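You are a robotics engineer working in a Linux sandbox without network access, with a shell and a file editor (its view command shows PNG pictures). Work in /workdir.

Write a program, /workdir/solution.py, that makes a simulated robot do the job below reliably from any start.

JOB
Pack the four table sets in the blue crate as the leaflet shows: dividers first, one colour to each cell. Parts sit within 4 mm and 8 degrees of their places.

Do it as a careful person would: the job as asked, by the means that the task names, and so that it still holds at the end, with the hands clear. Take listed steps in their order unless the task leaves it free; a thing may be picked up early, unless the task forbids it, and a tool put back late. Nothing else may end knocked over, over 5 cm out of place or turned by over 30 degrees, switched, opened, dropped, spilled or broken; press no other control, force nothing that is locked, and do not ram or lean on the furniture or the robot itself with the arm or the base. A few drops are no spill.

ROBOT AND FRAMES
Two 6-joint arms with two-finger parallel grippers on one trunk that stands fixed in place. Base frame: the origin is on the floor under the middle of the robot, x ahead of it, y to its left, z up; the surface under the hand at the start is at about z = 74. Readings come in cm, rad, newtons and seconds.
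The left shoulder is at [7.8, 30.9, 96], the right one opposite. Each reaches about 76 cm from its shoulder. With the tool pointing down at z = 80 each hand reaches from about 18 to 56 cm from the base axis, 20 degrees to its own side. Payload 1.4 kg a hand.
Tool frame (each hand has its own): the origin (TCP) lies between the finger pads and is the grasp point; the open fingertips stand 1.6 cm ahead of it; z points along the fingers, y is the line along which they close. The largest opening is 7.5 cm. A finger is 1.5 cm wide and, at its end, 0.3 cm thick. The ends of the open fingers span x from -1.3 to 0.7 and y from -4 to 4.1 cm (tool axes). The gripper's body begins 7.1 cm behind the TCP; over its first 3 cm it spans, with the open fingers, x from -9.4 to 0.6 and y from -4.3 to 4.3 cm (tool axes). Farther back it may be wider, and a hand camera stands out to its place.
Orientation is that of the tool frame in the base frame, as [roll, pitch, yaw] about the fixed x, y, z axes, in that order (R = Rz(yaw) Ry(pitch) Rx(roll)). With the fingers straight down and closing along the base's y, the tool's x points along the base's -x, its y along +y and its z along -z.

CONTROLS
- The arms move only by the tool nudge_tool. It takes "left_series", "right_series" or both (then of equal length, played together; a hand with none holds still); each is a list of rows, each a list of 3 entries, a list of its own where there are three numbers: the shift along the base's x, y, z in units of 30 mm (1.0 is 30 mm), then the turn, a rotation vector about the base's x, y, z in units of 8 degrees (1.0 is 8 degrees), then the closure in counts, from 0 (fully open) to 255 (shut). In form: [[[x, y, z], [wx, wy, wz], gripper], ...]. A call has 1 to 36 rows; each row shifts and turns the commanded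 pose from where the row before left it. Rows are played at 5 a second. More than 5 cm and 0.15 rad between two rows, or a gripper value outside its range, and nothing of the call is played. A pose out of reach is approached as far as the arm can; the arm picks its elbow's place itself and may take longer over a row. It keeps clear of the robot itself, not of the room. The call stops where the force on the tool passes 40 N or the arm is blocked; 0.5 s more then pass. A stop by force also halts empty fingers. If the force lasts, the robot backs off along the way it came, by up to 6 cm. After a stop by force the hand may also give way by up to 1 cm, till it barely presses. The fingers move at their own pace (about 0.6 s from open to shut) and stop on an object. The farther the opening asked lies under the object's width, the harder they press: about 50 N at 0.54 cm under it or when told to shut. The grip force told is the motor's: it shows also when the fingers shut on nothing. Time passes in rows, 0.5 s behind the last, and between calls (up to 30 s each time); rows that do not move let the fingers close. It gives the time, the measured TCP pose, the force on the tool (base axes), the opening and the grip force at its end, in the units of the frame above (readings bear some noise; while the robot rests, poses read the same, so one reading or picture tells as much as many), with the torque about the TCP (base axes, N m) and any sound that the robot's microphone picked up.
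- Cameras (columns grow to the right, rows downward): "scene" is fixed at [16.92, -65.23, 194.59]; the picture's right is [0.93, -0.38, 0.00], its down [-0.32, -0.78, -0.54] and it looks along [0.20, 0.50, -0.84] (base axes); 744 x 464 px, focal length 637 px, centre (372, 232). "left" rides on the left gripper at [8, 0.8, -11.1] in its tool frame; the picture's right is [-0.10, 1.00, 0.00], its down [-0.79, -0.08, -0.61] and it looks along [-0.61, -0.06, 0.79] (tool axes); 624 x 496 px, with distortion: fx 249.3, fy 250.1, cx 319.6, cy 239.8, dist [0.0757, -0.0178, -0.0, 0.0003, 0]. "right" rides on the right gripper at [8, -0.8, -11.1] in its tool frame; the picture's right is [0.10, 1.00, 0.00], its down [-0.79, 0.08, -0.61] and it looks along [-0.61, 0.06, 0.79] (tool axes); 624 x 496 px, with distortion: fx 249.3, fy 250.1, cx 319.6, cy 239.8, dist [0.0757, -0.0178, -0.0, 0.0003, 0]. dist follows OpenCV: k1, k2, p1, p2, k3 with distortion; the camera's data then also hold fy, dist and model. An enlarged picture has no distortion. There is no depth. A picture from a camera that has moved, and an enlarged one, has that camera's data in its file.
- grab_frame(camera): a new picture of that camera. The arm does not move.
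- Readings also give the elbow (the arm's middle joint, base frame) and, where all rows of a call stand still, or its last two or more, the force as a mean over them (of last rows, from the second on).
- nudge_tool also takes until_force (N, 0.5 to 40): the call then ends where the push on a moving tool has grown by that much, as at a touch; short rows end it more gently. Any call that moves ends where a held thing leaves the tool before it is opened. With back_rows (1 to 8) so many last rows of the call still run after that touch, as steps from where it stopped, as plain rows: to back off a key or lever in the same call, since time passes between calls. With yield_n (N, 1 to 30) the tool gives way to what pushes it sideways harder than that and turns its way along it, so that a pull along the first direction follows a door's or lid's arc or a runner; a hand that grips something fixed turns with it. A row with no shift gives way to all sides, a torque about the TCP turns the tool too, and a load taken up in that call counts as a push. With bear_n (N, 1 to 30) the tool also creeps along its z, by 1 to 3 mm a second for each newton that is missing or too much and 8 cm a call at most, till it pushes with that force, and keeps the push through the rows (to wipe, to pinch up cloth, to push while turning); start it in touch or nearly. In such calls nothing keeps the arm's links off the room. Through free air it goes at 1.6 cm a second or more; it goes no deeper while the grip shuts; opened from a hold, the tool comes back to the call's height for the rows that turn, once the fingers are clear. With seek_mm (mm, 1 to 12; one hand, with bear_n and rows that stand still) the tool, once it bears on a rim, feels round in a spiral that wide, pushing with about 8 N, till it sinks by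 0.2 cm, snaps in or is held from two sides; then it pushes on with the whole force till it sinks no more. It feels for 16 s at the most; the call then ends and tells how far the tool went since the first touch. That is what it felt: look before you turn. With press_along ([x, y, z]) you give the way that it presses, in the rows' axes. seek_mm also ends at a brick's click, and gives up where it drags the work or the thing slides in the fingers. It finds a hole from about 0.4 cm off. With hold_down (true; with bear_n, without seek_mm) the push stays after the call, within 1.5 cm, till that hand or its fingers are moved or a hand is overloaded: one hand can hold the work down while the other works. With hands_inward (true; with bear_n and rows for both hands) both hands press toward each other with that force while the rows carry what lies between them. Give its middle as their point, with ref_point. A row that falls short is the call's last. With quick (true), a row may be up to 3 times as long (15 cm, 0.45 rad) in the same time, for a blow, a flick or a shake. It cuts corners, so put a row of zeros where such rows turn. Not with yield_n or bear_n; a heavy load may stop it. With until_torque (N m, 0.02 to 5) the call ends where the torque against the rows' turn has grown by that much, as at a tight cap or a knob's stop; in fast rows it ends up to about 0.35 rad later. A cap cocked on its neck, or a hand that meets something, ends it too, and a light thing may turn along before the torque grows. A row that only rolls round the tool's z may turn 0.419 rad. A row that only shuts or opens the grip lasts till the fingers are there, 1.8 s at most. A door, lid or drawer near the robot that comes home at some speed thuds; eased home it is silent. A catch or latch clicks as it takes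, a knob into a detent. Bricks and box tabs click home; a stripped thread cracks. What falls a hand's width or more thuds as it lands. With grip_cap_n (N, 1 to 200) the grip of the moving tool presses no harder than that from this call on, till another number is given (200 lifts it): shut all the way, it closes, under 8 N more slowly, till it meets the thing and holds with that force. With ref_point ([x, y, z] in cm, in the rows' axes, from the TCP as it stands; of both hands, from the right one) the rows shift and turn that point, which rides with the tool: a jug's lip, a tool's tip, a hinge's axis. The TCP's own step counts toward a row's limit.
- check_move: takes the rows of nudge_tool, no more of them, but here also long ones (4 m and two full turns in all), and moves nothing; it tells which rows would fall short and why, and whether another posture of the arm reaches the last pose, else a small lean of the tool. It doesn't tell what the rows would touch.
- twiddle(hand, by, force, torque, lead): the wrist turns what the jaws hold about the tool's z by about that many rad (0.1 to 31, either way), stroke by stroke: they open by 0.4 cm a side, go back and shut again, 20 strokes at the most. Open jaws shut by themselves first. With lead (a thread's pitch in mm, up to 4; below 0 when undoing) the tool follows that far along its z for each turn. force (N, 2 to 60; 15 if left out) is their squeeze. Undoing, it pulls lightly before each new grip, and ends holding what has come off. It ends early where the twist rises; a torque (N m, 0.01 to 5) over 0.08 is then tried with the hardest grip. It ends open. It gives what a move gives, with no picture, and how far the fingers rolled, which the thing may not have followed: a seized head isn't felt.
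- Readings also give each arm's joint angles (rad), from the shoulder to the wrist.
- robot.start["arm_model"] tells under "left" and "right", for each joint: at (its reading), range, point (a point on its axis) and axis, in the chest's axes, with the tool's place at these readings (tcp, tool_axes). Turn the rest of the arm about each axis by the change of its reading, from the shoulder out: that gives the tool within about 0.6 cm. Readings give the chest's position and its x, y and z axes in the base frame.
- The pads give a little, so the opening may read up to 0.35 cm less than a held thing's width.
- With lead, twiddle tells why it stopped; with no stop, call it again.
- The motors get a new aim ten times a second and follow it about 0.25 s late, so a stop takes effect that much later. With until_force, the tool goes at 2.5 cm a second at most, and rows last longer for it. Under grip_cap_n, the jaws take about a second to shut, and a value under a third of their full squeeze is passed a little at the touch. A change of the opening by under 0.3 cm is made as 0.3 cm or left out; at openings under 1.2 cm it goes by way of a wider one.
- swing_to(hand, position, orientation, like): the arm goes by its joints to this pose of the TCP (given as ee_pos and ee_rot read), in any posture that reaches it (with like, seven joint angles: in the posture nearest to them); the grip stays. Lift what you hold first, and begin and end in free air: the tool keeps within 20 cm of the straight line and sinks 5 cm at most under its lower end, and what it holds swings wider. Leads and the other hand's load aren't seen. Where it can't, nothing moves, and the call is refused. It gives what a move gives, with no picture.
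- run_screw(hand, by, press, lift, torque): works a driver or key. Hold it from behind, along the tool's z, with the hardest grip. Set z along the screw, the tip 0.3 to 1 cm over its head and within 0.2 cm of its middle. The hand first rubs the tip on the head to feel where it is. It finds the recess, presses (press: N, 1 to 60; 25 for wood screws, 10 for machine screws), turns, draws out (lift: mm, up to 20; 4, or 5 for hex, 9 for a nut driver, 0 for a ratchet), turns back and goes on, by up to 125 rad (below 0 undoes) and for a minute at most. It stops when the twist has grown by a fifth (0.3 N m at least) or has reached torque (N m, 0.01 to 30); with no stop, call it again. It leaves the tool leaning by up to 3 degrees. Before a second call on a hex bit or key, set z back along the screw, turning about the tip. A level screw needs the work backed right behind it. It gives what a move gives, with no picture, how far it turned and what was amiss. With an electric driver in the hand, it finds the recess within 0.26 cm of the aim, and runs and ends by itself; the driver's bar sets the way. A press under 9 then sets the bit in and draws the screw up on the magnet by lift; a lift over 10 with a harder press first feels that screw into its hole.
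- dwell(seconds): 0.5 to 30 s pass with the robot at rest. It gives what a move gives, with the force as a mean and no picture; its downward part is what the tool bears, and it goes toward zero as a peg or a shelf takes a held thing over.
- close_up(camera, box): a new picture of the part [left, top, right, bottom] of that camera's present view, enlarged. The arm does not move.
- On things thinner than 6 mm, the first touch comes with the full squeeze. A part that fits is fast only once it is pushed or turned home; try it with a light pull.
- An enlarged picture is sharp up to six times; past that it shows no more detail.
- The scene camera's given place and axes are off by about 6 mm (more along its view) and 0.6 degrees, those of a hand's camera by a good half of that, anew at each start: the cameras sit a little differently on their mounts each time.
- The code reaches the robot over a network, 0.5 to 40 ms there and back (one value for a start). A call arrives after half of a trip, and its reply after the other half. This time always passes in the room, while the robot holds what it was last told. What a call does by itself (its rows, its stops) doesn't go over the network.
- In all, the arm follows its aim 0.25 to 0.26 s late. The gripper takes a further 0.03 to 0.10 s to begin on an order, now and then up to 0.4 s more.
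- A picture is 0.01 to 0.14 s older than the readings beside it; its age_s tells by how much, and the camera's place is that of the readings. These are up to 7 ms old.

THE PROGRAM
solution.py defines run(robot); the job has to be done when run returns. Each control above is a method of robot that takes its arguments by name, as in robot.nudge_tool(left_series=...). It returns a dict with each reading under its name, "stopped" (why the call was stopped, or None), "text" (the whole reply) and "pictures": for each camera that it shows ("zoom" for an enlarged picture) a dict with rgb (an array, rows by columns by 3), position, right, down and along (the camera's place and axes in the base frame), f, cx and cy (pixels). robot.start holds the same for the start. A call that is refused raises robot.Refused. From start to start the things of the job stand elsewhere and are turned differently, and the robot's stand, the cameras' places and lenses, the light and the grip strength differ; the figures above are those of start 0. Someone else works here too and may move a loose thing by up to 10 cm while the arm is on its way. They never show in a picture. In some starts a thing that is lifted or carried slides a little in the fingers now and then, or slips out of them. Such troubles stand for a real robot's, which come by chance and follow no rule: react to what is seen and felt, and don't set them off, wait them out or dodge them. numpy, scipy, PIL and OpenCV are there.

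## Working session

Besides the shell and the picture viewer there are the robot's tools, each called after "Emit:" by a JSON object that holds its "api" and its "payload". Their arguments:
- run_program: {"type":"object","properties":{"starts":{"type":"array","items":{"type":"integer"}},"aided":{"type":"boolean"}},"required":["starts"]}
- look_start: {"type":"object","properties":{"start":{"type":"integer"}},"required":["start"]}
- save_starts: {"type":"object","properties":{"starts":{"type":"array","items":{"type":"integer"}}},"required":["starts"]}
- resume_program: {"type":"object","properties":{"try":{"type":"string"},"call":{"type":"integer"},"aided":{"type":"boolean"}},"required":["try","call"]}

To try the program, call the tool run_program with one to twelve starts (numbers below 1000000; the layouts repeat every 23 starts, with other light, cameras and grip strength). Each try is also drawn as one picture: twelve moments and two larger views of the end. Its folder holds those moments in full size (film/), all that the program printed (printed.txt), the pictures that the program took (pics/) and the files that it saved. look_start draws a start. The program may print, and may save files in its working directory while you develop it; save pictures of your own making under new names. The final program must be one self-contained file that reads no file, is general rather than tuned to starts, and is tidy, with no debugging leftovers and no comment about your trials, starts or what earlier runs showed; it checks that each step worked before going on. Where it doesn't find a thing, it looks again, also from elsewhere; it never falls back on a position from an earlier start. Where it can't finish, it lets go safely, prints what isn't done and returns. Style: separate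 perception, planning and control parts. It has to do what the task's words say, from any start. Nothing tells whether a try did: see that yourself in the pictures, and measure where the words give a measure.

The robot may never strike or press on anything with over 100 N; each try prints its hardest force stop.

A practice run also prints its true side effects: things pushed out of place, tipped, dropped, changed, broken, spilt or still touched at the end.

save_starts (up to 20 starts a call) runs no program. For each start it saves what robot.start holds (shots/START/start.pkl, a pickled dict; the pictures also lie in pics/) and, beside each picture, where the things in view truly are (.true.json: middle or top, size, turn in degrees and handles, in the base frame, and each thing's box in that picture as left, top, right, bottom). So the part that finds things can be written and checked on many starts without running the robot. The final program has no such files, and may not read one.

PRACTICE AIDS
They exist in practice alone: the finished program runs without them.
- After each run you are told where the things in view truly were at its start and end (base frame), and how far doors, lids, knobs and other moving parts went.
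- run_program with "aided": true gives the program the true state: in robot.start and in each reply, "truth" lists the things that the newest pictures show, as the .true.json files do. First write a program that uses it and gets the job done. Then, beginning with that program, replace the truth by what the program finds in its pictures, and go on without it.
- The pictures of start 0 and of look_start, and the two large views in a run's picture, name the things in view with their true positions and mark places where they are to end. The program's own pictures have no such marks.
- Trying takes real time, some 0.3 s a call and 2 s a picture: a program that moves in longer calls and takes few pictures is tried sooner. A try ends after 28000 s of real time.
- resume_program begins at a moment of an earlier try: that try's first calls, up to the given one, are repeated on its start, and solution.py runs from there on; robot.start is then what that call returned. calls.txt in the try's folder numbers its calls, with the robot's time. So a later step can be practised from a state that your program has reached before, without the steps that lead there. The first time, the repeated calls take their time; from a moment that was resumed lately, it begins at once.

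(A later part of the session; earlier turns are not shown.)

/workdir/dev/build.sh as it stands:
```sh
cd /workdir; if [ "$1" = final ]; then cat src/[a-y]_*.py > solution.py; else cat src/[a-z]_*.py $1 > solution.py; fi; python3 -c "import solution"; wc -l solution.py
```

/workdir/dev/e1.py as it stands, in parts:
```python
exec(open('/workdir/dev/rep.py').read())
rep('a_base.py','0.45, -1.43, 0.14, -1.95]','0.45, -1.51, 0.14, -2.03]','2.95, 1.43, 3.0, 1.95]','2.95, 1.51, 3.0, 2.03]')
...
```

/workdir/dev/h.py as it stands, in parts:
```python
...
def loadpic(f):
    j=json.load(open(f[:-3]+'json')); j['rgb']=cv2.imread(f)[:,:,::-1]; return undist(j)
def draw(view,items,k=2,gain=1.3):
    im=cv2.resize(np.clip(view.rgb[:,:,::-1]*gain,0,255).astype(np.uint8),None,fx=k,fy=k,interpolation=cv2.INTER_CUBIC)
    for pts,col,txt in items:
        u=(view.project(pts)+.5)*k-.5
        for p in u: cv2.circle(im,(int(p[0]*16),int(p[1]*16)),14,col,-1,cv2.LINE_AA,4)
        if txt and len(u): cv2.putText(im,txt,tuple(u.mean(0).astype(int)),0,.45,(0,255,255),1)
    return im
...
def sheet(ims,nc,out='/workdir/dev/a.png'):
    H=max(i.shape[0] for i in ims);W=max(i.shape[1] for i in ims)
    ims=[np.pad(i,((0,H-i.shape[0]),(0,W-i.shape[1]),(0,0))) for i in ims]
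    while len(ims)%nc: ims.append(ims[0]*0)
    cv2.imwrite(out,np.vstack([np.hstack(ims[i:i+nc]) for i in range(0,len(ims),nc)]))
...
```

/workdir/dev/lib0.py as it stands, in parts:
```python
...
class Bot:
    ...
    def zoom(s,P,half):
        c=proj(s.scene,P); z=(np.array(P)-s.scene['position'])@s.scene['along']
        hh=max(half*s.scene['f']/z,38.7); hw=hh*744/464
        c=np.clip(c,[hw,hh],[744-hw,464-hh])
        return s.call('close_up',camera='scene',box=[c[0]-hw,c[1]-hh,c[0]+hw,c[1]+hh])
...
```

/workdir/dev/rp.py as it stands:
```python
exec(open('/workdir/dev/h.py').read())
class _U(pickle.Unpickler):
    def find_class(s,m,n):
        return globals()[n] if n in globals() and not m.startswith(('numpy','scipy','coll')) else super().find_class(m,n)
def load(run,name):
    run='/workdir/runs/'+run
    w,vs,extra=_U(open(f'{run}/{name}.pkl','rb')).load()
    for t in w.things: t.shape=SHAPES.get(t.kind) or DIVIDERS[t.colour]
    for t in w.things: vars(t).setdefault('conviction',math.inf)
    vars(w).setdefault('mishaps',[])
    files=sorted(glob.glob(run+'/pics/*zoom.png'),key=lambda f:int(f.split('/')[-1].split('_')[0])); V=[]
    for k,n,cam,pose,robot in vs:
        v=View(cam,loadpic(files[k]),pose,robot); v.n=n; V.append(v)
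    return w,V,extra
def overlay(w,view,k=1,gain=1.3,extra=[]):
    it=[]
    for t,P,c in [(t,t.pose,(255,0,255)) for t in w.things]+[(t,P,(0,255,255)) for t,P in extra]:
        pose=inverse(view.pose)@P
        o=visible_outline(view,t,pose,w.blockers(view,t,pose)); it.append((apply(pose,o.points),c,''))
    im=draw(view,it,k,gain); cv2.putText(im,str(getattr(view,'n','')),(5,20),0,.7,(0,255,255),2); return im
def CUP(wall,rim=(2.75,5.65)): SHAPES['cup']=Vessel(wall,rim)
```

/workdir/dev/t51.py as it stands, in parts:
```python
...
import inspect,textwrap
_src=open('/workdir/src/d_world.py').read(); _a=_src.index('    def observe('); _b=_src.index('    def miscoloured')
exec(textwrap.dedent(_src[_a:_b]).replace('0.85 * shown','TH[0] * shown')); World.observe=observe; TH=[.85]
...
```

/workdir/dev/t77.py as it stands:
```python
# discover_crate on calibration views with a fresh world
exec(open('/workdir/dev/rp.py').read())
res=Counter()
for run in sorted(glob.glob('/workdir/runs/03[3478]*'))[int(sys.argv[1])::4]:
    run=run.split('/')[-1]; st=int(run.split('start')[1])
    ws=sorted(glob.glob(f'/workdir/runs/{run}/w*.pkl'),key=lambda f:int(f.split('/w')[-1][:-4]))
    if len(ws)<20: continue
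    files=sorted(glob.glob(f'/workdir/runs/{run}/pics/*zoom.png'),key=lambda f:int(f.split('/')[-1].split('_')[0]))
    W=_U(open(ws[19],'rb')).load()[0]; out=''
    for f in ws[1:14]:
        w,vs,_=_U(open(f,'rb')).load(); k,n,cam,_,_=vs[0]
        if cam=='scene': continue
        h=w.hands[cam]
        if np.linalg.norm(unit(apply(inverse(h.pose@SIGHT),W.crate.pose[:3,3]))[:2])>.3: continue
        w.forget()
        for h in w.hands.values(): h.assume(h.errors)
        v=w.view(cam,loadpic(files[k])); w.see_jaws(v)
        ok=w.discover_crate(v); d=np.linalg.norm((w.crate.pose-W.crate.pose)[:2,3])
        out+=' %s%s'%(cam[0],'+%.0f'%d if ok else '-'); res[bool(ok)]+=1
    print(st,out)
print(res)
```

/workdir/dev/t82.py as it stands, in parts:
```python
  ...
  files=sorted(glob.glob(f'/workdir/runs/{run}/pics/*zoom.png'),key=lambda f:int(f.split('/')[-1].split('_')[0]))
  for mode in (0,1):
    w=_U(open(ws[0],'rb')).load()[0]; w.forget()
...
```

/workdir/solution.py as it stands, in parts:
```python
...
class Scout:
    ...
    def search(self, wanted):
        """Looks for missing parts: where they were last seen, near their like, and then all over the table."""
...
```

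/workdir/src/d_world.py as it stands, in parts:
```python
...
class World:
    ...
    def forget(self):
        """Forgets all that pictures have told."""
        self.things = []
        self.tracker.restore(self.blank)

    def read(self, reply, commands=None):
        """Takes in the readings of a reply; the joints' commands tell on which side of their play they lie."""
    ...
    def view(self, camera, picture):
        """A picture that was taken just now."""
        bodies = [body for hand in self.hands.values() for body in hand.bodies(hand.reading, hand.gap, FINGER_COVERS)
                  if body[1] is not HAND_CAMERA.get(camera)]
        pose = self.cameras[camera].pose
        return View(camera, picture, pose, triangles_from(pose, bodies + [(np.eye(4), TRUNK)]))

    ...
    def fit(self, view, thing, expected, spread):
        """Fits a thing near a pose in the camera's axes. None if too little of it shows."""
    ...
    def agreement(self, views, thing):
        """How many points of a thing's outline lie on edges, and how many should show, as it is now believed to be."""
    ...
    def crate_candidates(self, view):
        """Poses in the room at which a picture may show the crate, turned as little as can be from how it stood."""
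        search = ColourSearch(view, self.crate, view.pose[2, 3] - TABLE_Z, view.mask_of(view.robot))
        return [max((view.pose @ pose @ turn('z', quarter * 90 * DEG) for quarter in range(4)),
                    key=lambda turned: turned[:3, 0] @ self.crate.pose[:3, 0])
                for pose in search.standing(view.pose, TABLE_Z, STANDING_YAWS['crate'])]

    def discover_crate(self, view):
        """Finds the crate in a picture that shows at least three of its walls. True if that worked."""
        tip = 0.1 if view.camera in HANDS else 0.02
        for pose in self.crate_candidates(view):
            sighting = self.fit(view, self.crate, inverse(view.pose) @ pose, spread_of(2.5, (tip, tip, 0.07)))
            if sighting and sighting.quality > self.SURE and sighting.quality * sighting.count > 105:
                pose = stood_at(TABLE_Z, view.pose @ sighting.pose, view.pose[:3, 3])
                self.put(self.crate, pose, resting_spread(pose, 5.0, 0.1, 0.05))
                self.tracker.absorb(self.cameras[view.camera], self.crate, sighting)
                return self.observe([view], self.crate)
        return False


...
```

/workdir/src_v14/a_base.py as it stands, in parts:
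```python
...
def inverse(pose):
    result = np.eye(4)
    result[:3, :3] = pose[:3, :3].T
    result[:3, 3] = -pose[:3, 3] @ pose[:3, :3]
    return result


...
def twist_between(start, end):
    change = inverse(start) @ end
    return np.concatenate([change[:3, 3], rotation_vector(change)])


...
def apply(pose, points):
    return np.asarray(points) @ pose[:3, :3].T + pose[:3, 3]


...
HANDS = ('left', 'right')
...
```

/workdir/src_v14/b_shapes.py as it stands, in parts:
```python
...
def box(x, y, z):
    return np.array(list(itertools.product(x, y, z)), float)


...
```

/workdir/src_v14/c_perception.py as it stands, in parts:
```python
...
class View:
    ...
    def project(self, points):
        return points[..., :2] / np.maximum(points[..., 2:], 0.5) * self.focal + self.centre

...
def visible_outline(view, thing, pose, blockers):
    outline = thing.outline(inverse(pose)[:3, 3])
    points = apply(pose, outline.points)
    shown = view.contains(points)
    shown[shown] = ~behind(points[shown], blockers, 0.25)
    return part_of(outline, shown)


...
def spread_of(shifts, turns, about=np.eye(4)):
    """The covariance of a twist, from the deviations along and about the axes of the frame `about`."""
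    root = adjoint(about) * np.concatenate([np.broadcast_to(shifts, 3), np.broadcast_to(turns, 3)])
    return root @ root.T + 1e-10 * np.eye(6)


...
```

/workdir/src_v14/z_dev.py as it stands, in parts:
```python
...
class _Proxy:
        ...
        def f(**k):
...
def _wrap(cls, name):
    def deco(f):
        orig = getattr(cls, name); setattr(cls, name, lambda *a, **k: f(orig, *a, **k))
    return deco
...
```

```bash
cd /workdir; cat > dev/t83.py <<'E'
# scene discovery: right or wrong
exec(open('/workdir/dev/rp.py').read())
runs=sorted(glob.glob('/workdir/runs/03[3-8]*'))[int(sys.argv[1])::2]
for run in runs:
    run=run.split('/')[-1]
    ws=sorted(glob.glob(f'/workdir/runs/{run}/w*.pkl'),key=lambda f:int(f.split('/w')[-1][:-4]))
    if len(ws)<40: continue
    files=sorted(glob.glob(f'/workdir/runs/{run}/pics/*zoom.png'),key=lambda f:int(f.split('/')[-1].split('_')[0]))
    W=_U(open(ws[39],'rb')).load()[0]; ref=inverse(W.cameras['scene'].pose)@W.crate.pose
    w,vs,_=_U(open(ws[0],'rb')).load(); k,n,cam,_,_=vs[0]; out=''
    if cam!='scene': continue
    for rep in range(3):
        w.forget(); v=w.view(cam,loadpic(files[k])); ok=w.discover_crate(v)
        got=inverse(w.cameras['scene'].pose)@w.crate.pose; P=box((-13,13),(-13,13),(4.6,))
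        e=abs(v.project(apply(got,P))-v.project(apply(ref,P))).max()*ref[2,3]/v.focal
        out+=' %.1f %d/%d'%(e,*w.agreement([v],w.crate)) if ok else ' -'
    print(run[-3:],out,end=' |')
E
timeout 500 python3 dev/t83.py 0 > /tmp/a.txt 2>&1 & timeout 500 python3 dev/t83.py 1 > /tmp/b.txt 2>&1; wait; cat /tmp/a.txt /tmp/b.txt
```

```text
237  0.1 145/146 0.1 145/146 0.1 145/146 |241  0.2 176/176 0.2 176/176 0.1 176/176 |246  0.2 176/176 0.2 176/176 0.2 176/176 |253  0.2 159/160 0.2 162/162 0.2 159/160 |256  0.2 162/165 0.2 162/165 0.1 163/165 |260  0.2 176/176 0.2 176/176 0.2 176/176 |267  0.1 176/176 0.1 176/176 0.1 176/176 |270  0.1 175/176 0.1 175/176 0.1 175/176 |276  0.1 155/160 0.1 155/160 0.1 155/160 |281  0.1 176/176 0.1 176/176 0.1 176/176 |293  0.1 175/176 0.1 175/176 0.1 175/176 |277  0.1 176/176 0.1 176/176 0.1 176/176 |280  0.1 176/176 0.1 176/176 0.1 176/176 |284  0.1 176/176 0.1 176/176 0.2 176/176 |290  0.1 160/161 0.1 160/161 0.1 160/161 |294  0.1 151/151 0.1 151/151 0.1 151/151 |299  0.1 175/176 0.1 175/176 0.1 175/176 |301  0.9 118/124 1.3 120/127 0.8 118/124 |304  0.3 147/176 0.3 147/176 0.1 147/176 |311  0.1 176/176 0.1 176/176 0.1 176/176 |305  0.1 175/176 0.1 175/176 0.2 175/176 |310  0.1 176/176 0.1 176/176 0.2 169/176 |319  0.1 176/176 0.1 176/176 0.1 176/176 |234  0.1 176/176 0.2 176/176 0.1 176/176 |240  0.1 176/176 0.1 176/176 0.1 176/176 |244  0.4 176/176 0.4 176/176 0.4 176/176 |250  0.0 176/176 0.0 176/176 0.0 176/176 |254  0.1 176/176 0.1 176/176 0.1 176/176 |258  0.1 176/176 0.1 176/176 0.1 176/176 |261  0.1 176/176 0.1 176/176 0.1 176/176 |269  0.2 174/176 0.2 174/176 0.2 174/176 |286  0.1 160/160 0.1 160/160 0.1 160/160 |297  0.0 176/176 0.1 176/176 0.0 176/176 |278  0.2 176/176 0.2 176/176 0.2 176/176 |283  0.0 176/176 0.0 176/176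 0.0 176/176 |287  0.0 176/176 0.0 176/176 0.0 176/176 |292  0.1 171/176 0.1 172/176 0.1 172/176 |298  0.2 174/176 0.1 176/176 0.1 176/176 |300  0.1 139/141 0.1 141/145 0.2 141/145 |303  0.1 176/176 0.1 176/176 0.1 176/176 |306  0.1 176/176 0.1 176/176 0.1 176/176 |309  0.1 175/176 0.1 175/176 0.1 175/176 |
```

```bash
cd /workdir; sed -e 's/for mode in (0,1)/for mode in [1]*8/; s/ws\[:19\]/ws[:5]/' dev/t82.py > dev/t84.py; python3 dev/t84.py 037_start301 > /tmp/a.txt 2>&1 & python3 dev/t77.py 2 > /tmp/b.txt 2>&1; wait; cat /tmp/a.txt /tmp/b.txt
```

```text
301 1  Ds1 l3 l2 l3 s53(0mm 3)
301 1  Ds1 l100 l99 l98 s97(2mm 98)
301 1  Ds1 l100 l99 l97 s97(2mm 97)
301 1  Ds1 l100 l99 l96 s100(2mm 96)
301 1  Ds1 l100 l99 l98 s98(2mm 97)
301 1  Ds1 l100 l99 l98 s98(2mm 98)
301 1  Ds1 l3 l1 l3 s55(0mm 3)
301 1  Ds1 l100 l99 l100 s98(2mm 98)
237  l+0 l+1 l- r+1 r- r-
246  l+0 l+1 l+1 r+0 r+1 r+0
256  l+0 l+0 l+0 r- r+1 r+2
267  l+1 l+0 l+0 r+1 r+1 r-
299  l+0 l+0 l- r+0 r+0 r+0
304  l+1 l- l+1 r- r- r-
305  l- l- l+0 r+0 r+0 r+0
319  l- l+1 l+1 r+0 r+1 r-
Counter({True: 34, False: 14})
```

```bash
cd /workdir; cat > dev/t85.py <<'E'
exec(open('/workdir/dev/rp.py').read())
run='037_start301'
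ws=sorted(glob.glob(f'/workdir/runs/{run}/w*.pkl'),key=lambda f:int(f.split('/w')[-1][:-4]))
files=sorted(glob.glob(f'/workdir/runs/{run}/pics/*zoom.png'),key=lambda f:int(f.split('/')[-1].split('_')[0]))
W=_U(open(ws[39],'rb')).load()[0]; ref=inverse(W.cameras['scene'].pose)@W.crate.pose
w,vs,_=_U(open(ws[0],'rb')).load(); k,n,cam,_,_=vs[0]; ims={}
for rep in range(14):
    w.forget(); v=w.view(cam,loadpic(files[k])); out=''
    for pose in w.crate_candidates(v):
        s=w.fit(v,w.crate,inverse(v.pose)@pose,spread_of(2.5,(.02,.02,.07))); P=box((-13,13),(-13,13),(4.6,))
        e=abs(v.project(apply(s.pose,P))-v.project(apply(ref,P))).max()*ref[2,3]/v.focal
        out+=' e%.1f %.2f/%d yaw %.0f'%(e,s.quality,s.count,57*twist_between(ref,s.pose)[5])
        if s.quality>.82: ims[round(e)]=draw(v,[(apply(s.pose,visible_outline(v,w.crate,s.pose,v.robot).points),(255,0,255),'')],1,1.3)
    print(out)
sheet(list(ims.values())[:4],2)
E
python3 dev/t85.py
```

```text
 e0.6 0.94/123 yaw 1 e14.7 0.09/157 yaw -37 e18.1 0.07/167 yaw 35 e1.2 0.94/127 yaw 2
 e0.8 0.95/124 yaw 1 e14.6 0.08/154 yaw -37 e18.7 0.08/171 yaw 38 e13.9 0.08/156 yaw -35
 e0.8 0.95/124 yaw 1 e14.5 0.14/159 yaw -30 e20.0 0.09/163 yaw 41
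 e1.3 0.95/127 yaw 2 e14.4 0.08/154 yaw -37 e19.1 0.07/167 yaw 39
 e0.8 0.96/124 yaw 1 e16.1 0.17/159 yaw -30 e19.9 0.09/166 yaw 40
 e1.0 0.93/126 yaw 1 e12.9 0.08/150 yaw -33 e19.3 0.07/172 yaw 39 e11.3 0.06/150 yaw -29
 e0.8 0.95/124 yaw 1 e14.4 0.10/155 yaw -37 e19.8 0.08/163 yaw 39 e13.6 0.12/172 yaw -30
 e0.2 0.95/119 yaw -0 e12.9 0.08/153 yaw -33 e12.2 0.07/153 yaw -31
 e0.8 0.95/124 yaw 1 e11.3 0.08/149 yaw -29 e24.0 0.09/176 yaw 42
 e14.2 0.09/156 yaw -36 e19.5 0.07/169 yaw 39
 e0.8 0.95/124 yaw 1 e11.1 0.06/149 yaw -28 e23.8 0.09/175 yaw 41 e17.2 0.09/164 yaw -44
 e0.8 0.94/124 yaw 1 e13.8 0.11/162 yaw -27 e19.2 0.05/148 yaw 41 e12.9 0.08/153 yaw -32 e0.6 0.94/123 yaw 1
 e1.1 0.93/126 yaw 1 e14.3 0.08/154 yaw -36 e24.0 0.08/176 yaw 42
 e0.8 0.95/124 yaw 1 e12.6 0.08/150 yaw -32 e23.2 0.07/173 yaw 42
```

View /workdir/dev/a.png

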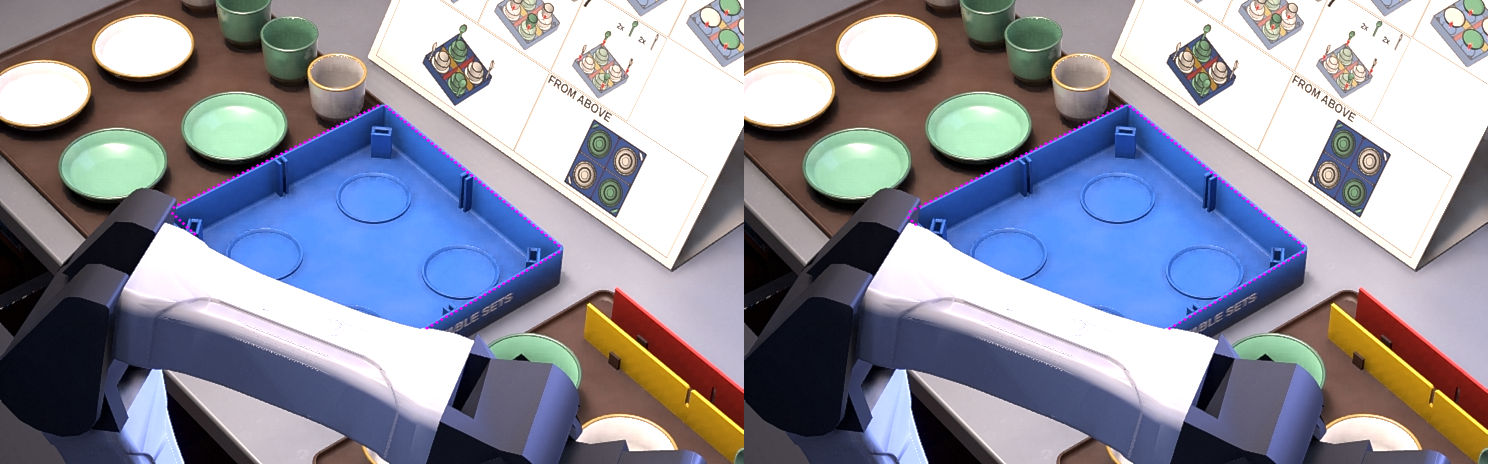

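```bash
cd /workdir; cat > /tmp/e.py <<'E'
exec(open('/workdir/dev/rep.py').read())
rep('d_world.py', '''        """Finds the crate in a picture that shows at least three of its walls. True if that worked."""
        tip = 0.1 if view.camera in HANDS else 0.02
''', '''        """Finds the crate by three of its walls from near by, or by all four from afar. True if that worked."""
        tip, needed = (0.1, 105) if view.camera in HANDS else (0.02, 135)
''', 'sighting.count > 105:', 'sighting.count > needed:')
E
python3 /tmp/e.py; cat > dev/x10.py <<'E'

@_wrap(Packer, 'fill_all')
def _(o, p): print('things', len(p.world.things), 'crate', p.world.crate.pose[:3, 3], 'calls', _S['n'])
E
sh dev/build.sh dev/x10.py
```

```text
2895 solution.py
```

Emit:
{"api": "run_program", "payload": {"starts": [302,279,206,301]}}

```text
start 302: the program ran to its end; ended at 125 s after 54 calls; force stops 0; side effects: none; picture: runs/040_start302/film.png
truly, at the start (base frame, cm): blue crate middle [39.5, 7.0, 76.3], turned -90.0 degrees; yellow divider middle [51.5, -24.0, 76.5], turned -90.0 degrees; red divider middle [54.8, -24.0, 76.5], turned -90.0 degrees; white side dish middle [29.7, 44.2, 75.6], turned -90.0 degrees; white soup bowl middle [29.5, -14.5, 76.7], turned -90.0 degrees; white tasting cup middle [52.5, 48.5, 77.2], turned -90.0 degrees; white soup spoon middle [28.0, -36.8, 80.7], turned -90.0 degrees; green side dish middle [29.7, 30.7, 75.6], turned -90.0 degrees; green soup bowl middle [29.5, -26.3, 76.7], turned -90.0 degrees; green tasting cup middle [52.5, 40.7, 77.2], turned -90.0 degrees; green soup spoon middle [33.6, -36.8, 80.7], turned -90.0 degrees; white side dish middle [42.2, 44.2, 75.6], turned -90.0 degrees; white soup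 bowl middle [41.7, -26.3, 76.7], turned -90.0 degrees; white tasting cup middle [52.5, 25.1, 77.2], turned -90.0 degrees; white soup spoon middle [39.2, -36.8, 80.7], turned -90.0 degrees; green side dish middle [42.2, 30.7, 75.6], turned -90.0 degrees
truly, at the end (base frame, cm): blue crate middle [39.5, 7.0, 76.3], turned -90.0 degrees; yellow divider middle [51.5, -24.0, 76.5], turned -90.0 degrees; red divider middle [54.8, -24.0, 76.5], turned -90.0 degrees; white side dish middle [29.7, 44.2, 75.6], turned -90.0 degrees; white soup bowl middle [29.5, -14.5, 76.7], turned -90.0 degrees; white tasting cup middle [52.5, 48.5, 77.2], turned -90.0 degrees; white soup spoon middle [28.0, -36.8, 80.7], turned -90.0 degrees; green side dish middle [29.7, 30.7, 75.6], turned -90.0 degrees; green soup bowl middle [29.5, -26.3, 76.7], turned -90.0 degrees; green tasting cup middle [52.5, 40.7, 77.2], turned -90.0 degrees; green soup spoon middle [33.6, -36.8, 80.7], turned -90.0 degrees; white side dish middle [42.2, 44.2, 75.6], turned -90.0 degrees; white soup bowl middle [41.7, -26.3, 76.7], turned -90.0 degrees; white tasting cup middle [52.5, 25.1, 77.2], turned -90.0 degrees; white soup spoon middle [39.2, -36.8, 80.7], turned -90.0 degrees; green side dish middle [42.2, 30.7, 75.6], turned -90.0 degrees
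things 19 crate [39.38  7.24 73.96] calls 52
Not packed: yellow divider, red divider, green dish, white dish, white dish, green dish, green bowl, white bowl, white bowl, green bowl, green cup, white cup, white cup, green cup, green spoon, white spoon, white spoon, green spoon.
real 171 s cpu 20

start 279: the program ran to its end; ended at 130 s after 60 calls; force stops 0; side effects: none; picture: runs/040_start279/film.png
truly, at the start (base frame, cm): blue crate middle [39.5, 7.0, 76.3], turned -90.0 degrees; yellow divider middle [51.5, -24.0, 76.5], turned -90.0 degrees; red divider middle [54.8, -24.0, 76.5], turned -90.0 degrees; white side dish middle [29.7, 44.2, 75.6], turned -90.0 degrees; white soup bowl middle [29.5, -14.5, 76.7], turned -90.0 degrees; white tasting cup middle [52.5, 48.5, 77.2], turned -90.0 degrees; white soup spoon middle [28.1, -36.8, 80.7], turned -90.0 degrees; green side dish middle [29.7, 30.7, 75.6], turned -90.0 degrees; green soup bowl middle [29.5, -26.3, 76.7], turned -90.0 degrees; green tasting cup middle [52.5, 40.7, 77.2], turned -90.0 degrees; green soup spoon middle [33.7, -36.8, 80.7], turned -90.0 degrees; white side dish middle [42.2, 44.2, 75.6], turned -90.0 degrees; white soup bowl middle [41.7, -26.3, 76.7], turned -90.0 degrees; white tasting cup middle [52.5, 25.1, 77.2], turned -90.0 degrees; white soup spoon middle [39.3, -36.8, 80.7], turned -90.0 degrees; green side dish middle [42.2, 30.7, 75.6], turned -90.0 degrees
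truly, at the end (base frame, cm): blue crate middle [39.5, 7.0, 76.3], turned -90.0 degrees; yellow divider middle [51.5, -24.0, 76.5], turned -90.0 degrees; red divider middle [54.8, -24.0, 76.5], turned -90.0 degrees; white side dish middle [29.7, 44.2, 75.6], turned -90.0 degrees; white soup bowl middle [29.5, -14.5, 76.7], turned -90.0 degrees; white tasting cup middle [52.5, 48.5, 77.2], turned -90.0 degrees; white soup spoon middle [28.1, -36.8, 80.7], turned -90.0 degrees; green side dish middle [29.7, 30.7, 75.6], turned -90.0 degrees; green soup bowl middle [29.5, -26.3, 76.7], turned -90.0 degrees; green tasting cup middle [52.5, 40.7, 77.2], turned -90.0 degrees; green soup spoon middle [33.7, -36.8, 80.7], turned -90.0 degrees; white side dish middle [42.2, 44.2, 75.6], turned -90.0 degrees; white soup bowl middle [41.7, -26.3, 76.7], turned -90.0 degrees; white tasting cup middle [52.5, 25.1, 77.2], turned -90.0 degrees; white soup spoon middle [39.3, -36.8, 80.7], turned -90.0 degrees; green side dish middle [42.2, 30.7, 75.6], turned -90.0 degrees
things 19 crate [39.55  7.07 73.98] calls 58
Not packed: yellow divider, red divider, green dish, white dish, white dish, green dish, green bowl, white bowl, white bowl, green bowl, green cup, white cup, white cup, green cup, green spoon, white spoon, white spoon, green spoon.
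real 186 s cpu 28

start 206: the program ran to its end; ended at 138 s after 60 calls; force stops 0; side effects: none; picture: runs/040_start206/film.png
truly, at the start (base frame, cm): blue crate middle [44.5, 22.0, 76.3], turned -90.0 degrees; yellow divider middle [56.5, -9.0, 76.5], turned -90.0 degrees; red divider middle [59.8, -9.0, 76.5], turned -90.0 degrees; white side dish middle [34.7, 59.2, 75.6], turned -90.0 degrees; white soup bowl middle [34.5, 0.5, 76.7], turned -90.0 degrees; white tasting cup middle [57.5, 63.5, 77.2], turned -90.0 degrees; white soup spoon middle [33.0, -21.8, 80.7], turned -90.0 degrees; green side dish middle [34.7, 45.7, 75.6], turned -90.0 degrees; green soup bowl middle [34.5, -11.3, 76.7], turned -90.0 degrees; green tasting cup middle [57.5, 55.7, 77.2], turned -90.0 degrees; green soup spoon middle [38.6, -21.8, 80.7], turned -90.0 degrees; white side dish middle [47.2, 59.2, 75.6], turned -90.0 degrees; white soup bowl middle [46.7, -11.3, 76.7], turned -90.0 degrees; white tasting cup middle [57.5, 40.1, 77.2], turned -90.0 degrees; white soup spoon middle [44.2, -21.8, 80.7], turned -90.0 degrees; green side dish middle [47.2, 45.7, 75.6], turned -90.0 degrees
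truly, at the end (base frame, cm): blue crate middle [44.5, 22.0, 76.3], turned -90.0 degrees; yellow divider middle [56.5, -9.0, 76.5], turned -90.0 degrees; red divider middle [59.8, -9.0, 76.5], turned -90.0 degrees; white side dish middle [34.7, 59.2, 75.6], turned -90.0 degrees; white soup bowl middle [34.5, 0.5, 76.7], turned -90.0 degrees; white tasting cup middle [57.5, 63.5, 77.2], turned -90.0 degrees; white soup spoon middle [33.0, -21.8, 80.7], turned -90.0 degrees; green side dish middle [34.7, 45.7, 75.6], turned -90.0 degrees; green soup bowl middle [34.5, -11.3, 76.7], turned -90.0 degrees; green tasting cup middle [57.5, 55.7, 77.2], turned -90.0 degrees; green soup spoon middle [38.6, -21.8, 80.7], turned -90.0 degrees; white side dish middle [47.2, 59.2, 75.6], turned -90.0 degrees; white soup bowl middle [46.7, -11.3, 76.7], turned -90.0 degrees; white tasting cup middle [57.5, 40.1, 77.2], turned -90.0 degrees; white soup spoon middle [44.2, -21.8, 80.7], turned -90.0 degrees; green side dish middle [47.2, 45.7, 75.6], turned -90.0 degrees
things 19 crate [44.51 22.   73.97] calls 58
Not packed: yellow divider, red divider, green dish, white dish, white dish, green dish, green bowl, white bowl, white bowl, green bowl, green cup, white cup, white cup, green cup, green spoon, white spoon, white spoon, green spoon.
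real 185 s cpu 24

start 301: the program ran to its end; ended at 124 s after 53 calls; force stops 0; side effects: none; picture: runs/040_start301/film.png
truly, at the start (base frame, cm): blue crate middle [51.2, 6.9, 76.3], turned -90.0 degrees; yellow divider middle [60.9, -25.5, 76.5], turned -91.0 degrees; red divider middle [64.2, -25.5, 76.5], turned -91.0 degrees; white side dish middle [39.7, 44.2, 75.6], turned -90.0 degrees; white soup bowl middle [39.0, -15.8, 76.7], turned -91.0 degrees; white tasting cup middle [62.5, 48.5, 77.2], turned -90.0 degrees; white soup spoon middle [37.3, -38.0, 80.7], turned -91.0 degrees; green side dish middle [39.7, 30.7, 75.6], turned -90.0 degrees; green soup bowl middle [38.9, -27.6, 76.7], turned -91.0 degrees; green tasting cup middle [62.5, 40.7, 77.2], turned -90.0 degrees; green soup spoon middle [42.9, -38.1, 80.7], turned -91.0 degrees; white side dish middle [52.2, 44.2, 75.6], turned -90.0 degrees; white soup bowl middle [51.1, -27.7, 76.7], turned -91.0 degrees; white tasting cup middle [62.5, 25.1, 77.2], turned -90.0 degrees; white soup spoon middle [48.5, -38.1, 80.7], turned -91.0 degrees; green side dish middle [52.1, 28.1, 75.6], turned 179.0 degrees
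truly, at the end (base frame, cm): blue crate middle [51.2, 6.9, 76.3], turned -90.0 degrees; yellow divider middle [60.9, -25.5, 76.5], turned -91.0 degrees; red divider middle [64.2, -25.5, 76.5], turned -91.0 degrees; white side dish middle [39.7, 44.2, 75.6], turned -90.0 degrees; white soup bowl middle [39.0, -15.8, 76.7], turned -91.0 degrees; white tasting cup middle [62.5, 48.5, 77.2], turned -90.0 degrees; white soup spoon middle [37.3, -38.0, 80.7], turned -91.0 degrees; green side dish middle [39.7, 30.7, 75.6], turned -90.0 degrees; green soup bowl middle [38.9, -27.6, 76.7], turned -91.0 degrees; green tasting cup middle [62.5, 40.7, 77.2], turned -90.0 degrees; green soup spoon middle [42.9, -38.1, 80.7], turned -91.0 degrees; white side dish middle [52.2, 44.2, 75.6], turned -90.0 degrees; white soup bowl middle [51.1, -27.7, 76.7], turned -91.0 degrees; white tasting cup middle [62.5, 25.1, 77.2], turned -90.0 degrees; white soup spoon middle [48.5, -38.1, 80.7], turned -91.0 degrees; green side dish middle [52.1, 28.1, 75.6], turned 179.0 degrees
things 19 crate [51.37  6.87 74.  ] calls 51
Not packed: yellow divider, red divider, green dish, white dish, white dish, green dish, green bowl, white bowl, white bowl, green bowl, green cup, white cup, white cup, green cup, green spoon, white spoon, white spoon, green spoon.
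real 169 s cpu 24
```

```bash
cd /workdir; cp -r src src_v15; sh dev/build.sh final; cat > dev/lint.py <<'E'
import ast,re,collections
s=open('/workdir/solution.py').read(); t=ast.parse(s)
print('long',[i+1 for i,l in enumerate(s.split('\n')) if len(l)>120], 'trailing',[i+1 for i,l in enumerate(s.split('\n')) if l!=l.rstrip()])
loads=collections.Counter(); defs=set()
for n in ast.walk(t):
    if isinstance(n,ast.Name): (loads.update([n.id]) if isinstance(n.ctx,ast.Load) else defs.add(n.id))
    elif isinstance(n,ast.Attribute): (loads.update([n.attr]) if isinstance(n.ctx,ast.Load) else defs.add(n.attr))
    elif isinstance(n,(ast.FunctionDef,ast.ClassDef)): defs.add(n.name)
    elif isinstance(n,ast.alias): defs.add(n.asname or n.name)
    elif isinstance(n,ast.arg): defs.add(n.arg)
    elif isinstance(n,ast.ExceptHandler) and n.name: defs.add(n.name)
print('unused',[d for d in defs if not loads[d] and not d.startswith('_')])
import builtins
print('undefined',{n.id for n in ast.walk(t) if isinstance(n,ast.Name) and n.id not in defs and not hasattr(builtins,n.id)})
for f in ast.walk(t):
    if isinstance(f,ast.FunctionDef):
        L={n.id for n in ast.walk(f) if isinstance(n,ast.Name) and isinstance(n.ctx,ast.Load)}
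        S={n.id for n in ast.walk(f) if isinstance(n,ast.Name) and isinstance(n.ctx,ast.Store)}|{a.arg for a in f.args.args}
        u=S-L-{'_','self'}
        if u: print('  local',f.name,u)
print([l.strip() for l in s.split('\n') if re.search(r'print\(|open\(|pickle|imwrite|\btrial\b|earlier run|TODO|truth',l)])
E
python3 dev/lint.py; head -30 solution.py
```

```text
2771 solution.py
long [] trailing []
unused ['run']
undefined set()
  local painted_bead {'_colour'}
["print(f'Setback: {setback}.')", "print('Nothing is packed: the crate was not found.')", "print('Not packed: ' + ', '.join(left) + '.' if left else 'All parts are packed.')"]
"""Pack four table sets into the blue crate as the leaflet shows.

GEOMETRY    poses, the arms' kinematics, and the shapes of the hand and of the parts
PERCEPTION  finds things in pictures, and tracks them together with the arms' own errors
PLANNING    chooses the arm, the grasp and free paths
CONTROL     drives the soft joints to true poses
TASK        the leaflet's steps, each one checked

Lengths are in cm and angles in rad. A pose is a 4 x 4 matrix. A twist is a small change of a pose in
its own axes: a shift, then a rotation vector.
"""
import contextlib
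import functools
import itertools
import math
from collections import Counter, namedtuple

import cv2
import numpy as np
from scipy.ndimage import gaussian_filter1d, maximum_filter1d
from scipy.optimize import linear_sum_assignment
from scipy.spatial import ConvexHull, KDTree
from scipy.spatial.transform import Rotation

# ======================================================================================================
# GEOMETRY
# ======================================================================================================

DEG = math.pi / 180
X, Y, Z = np.eye(3)
```

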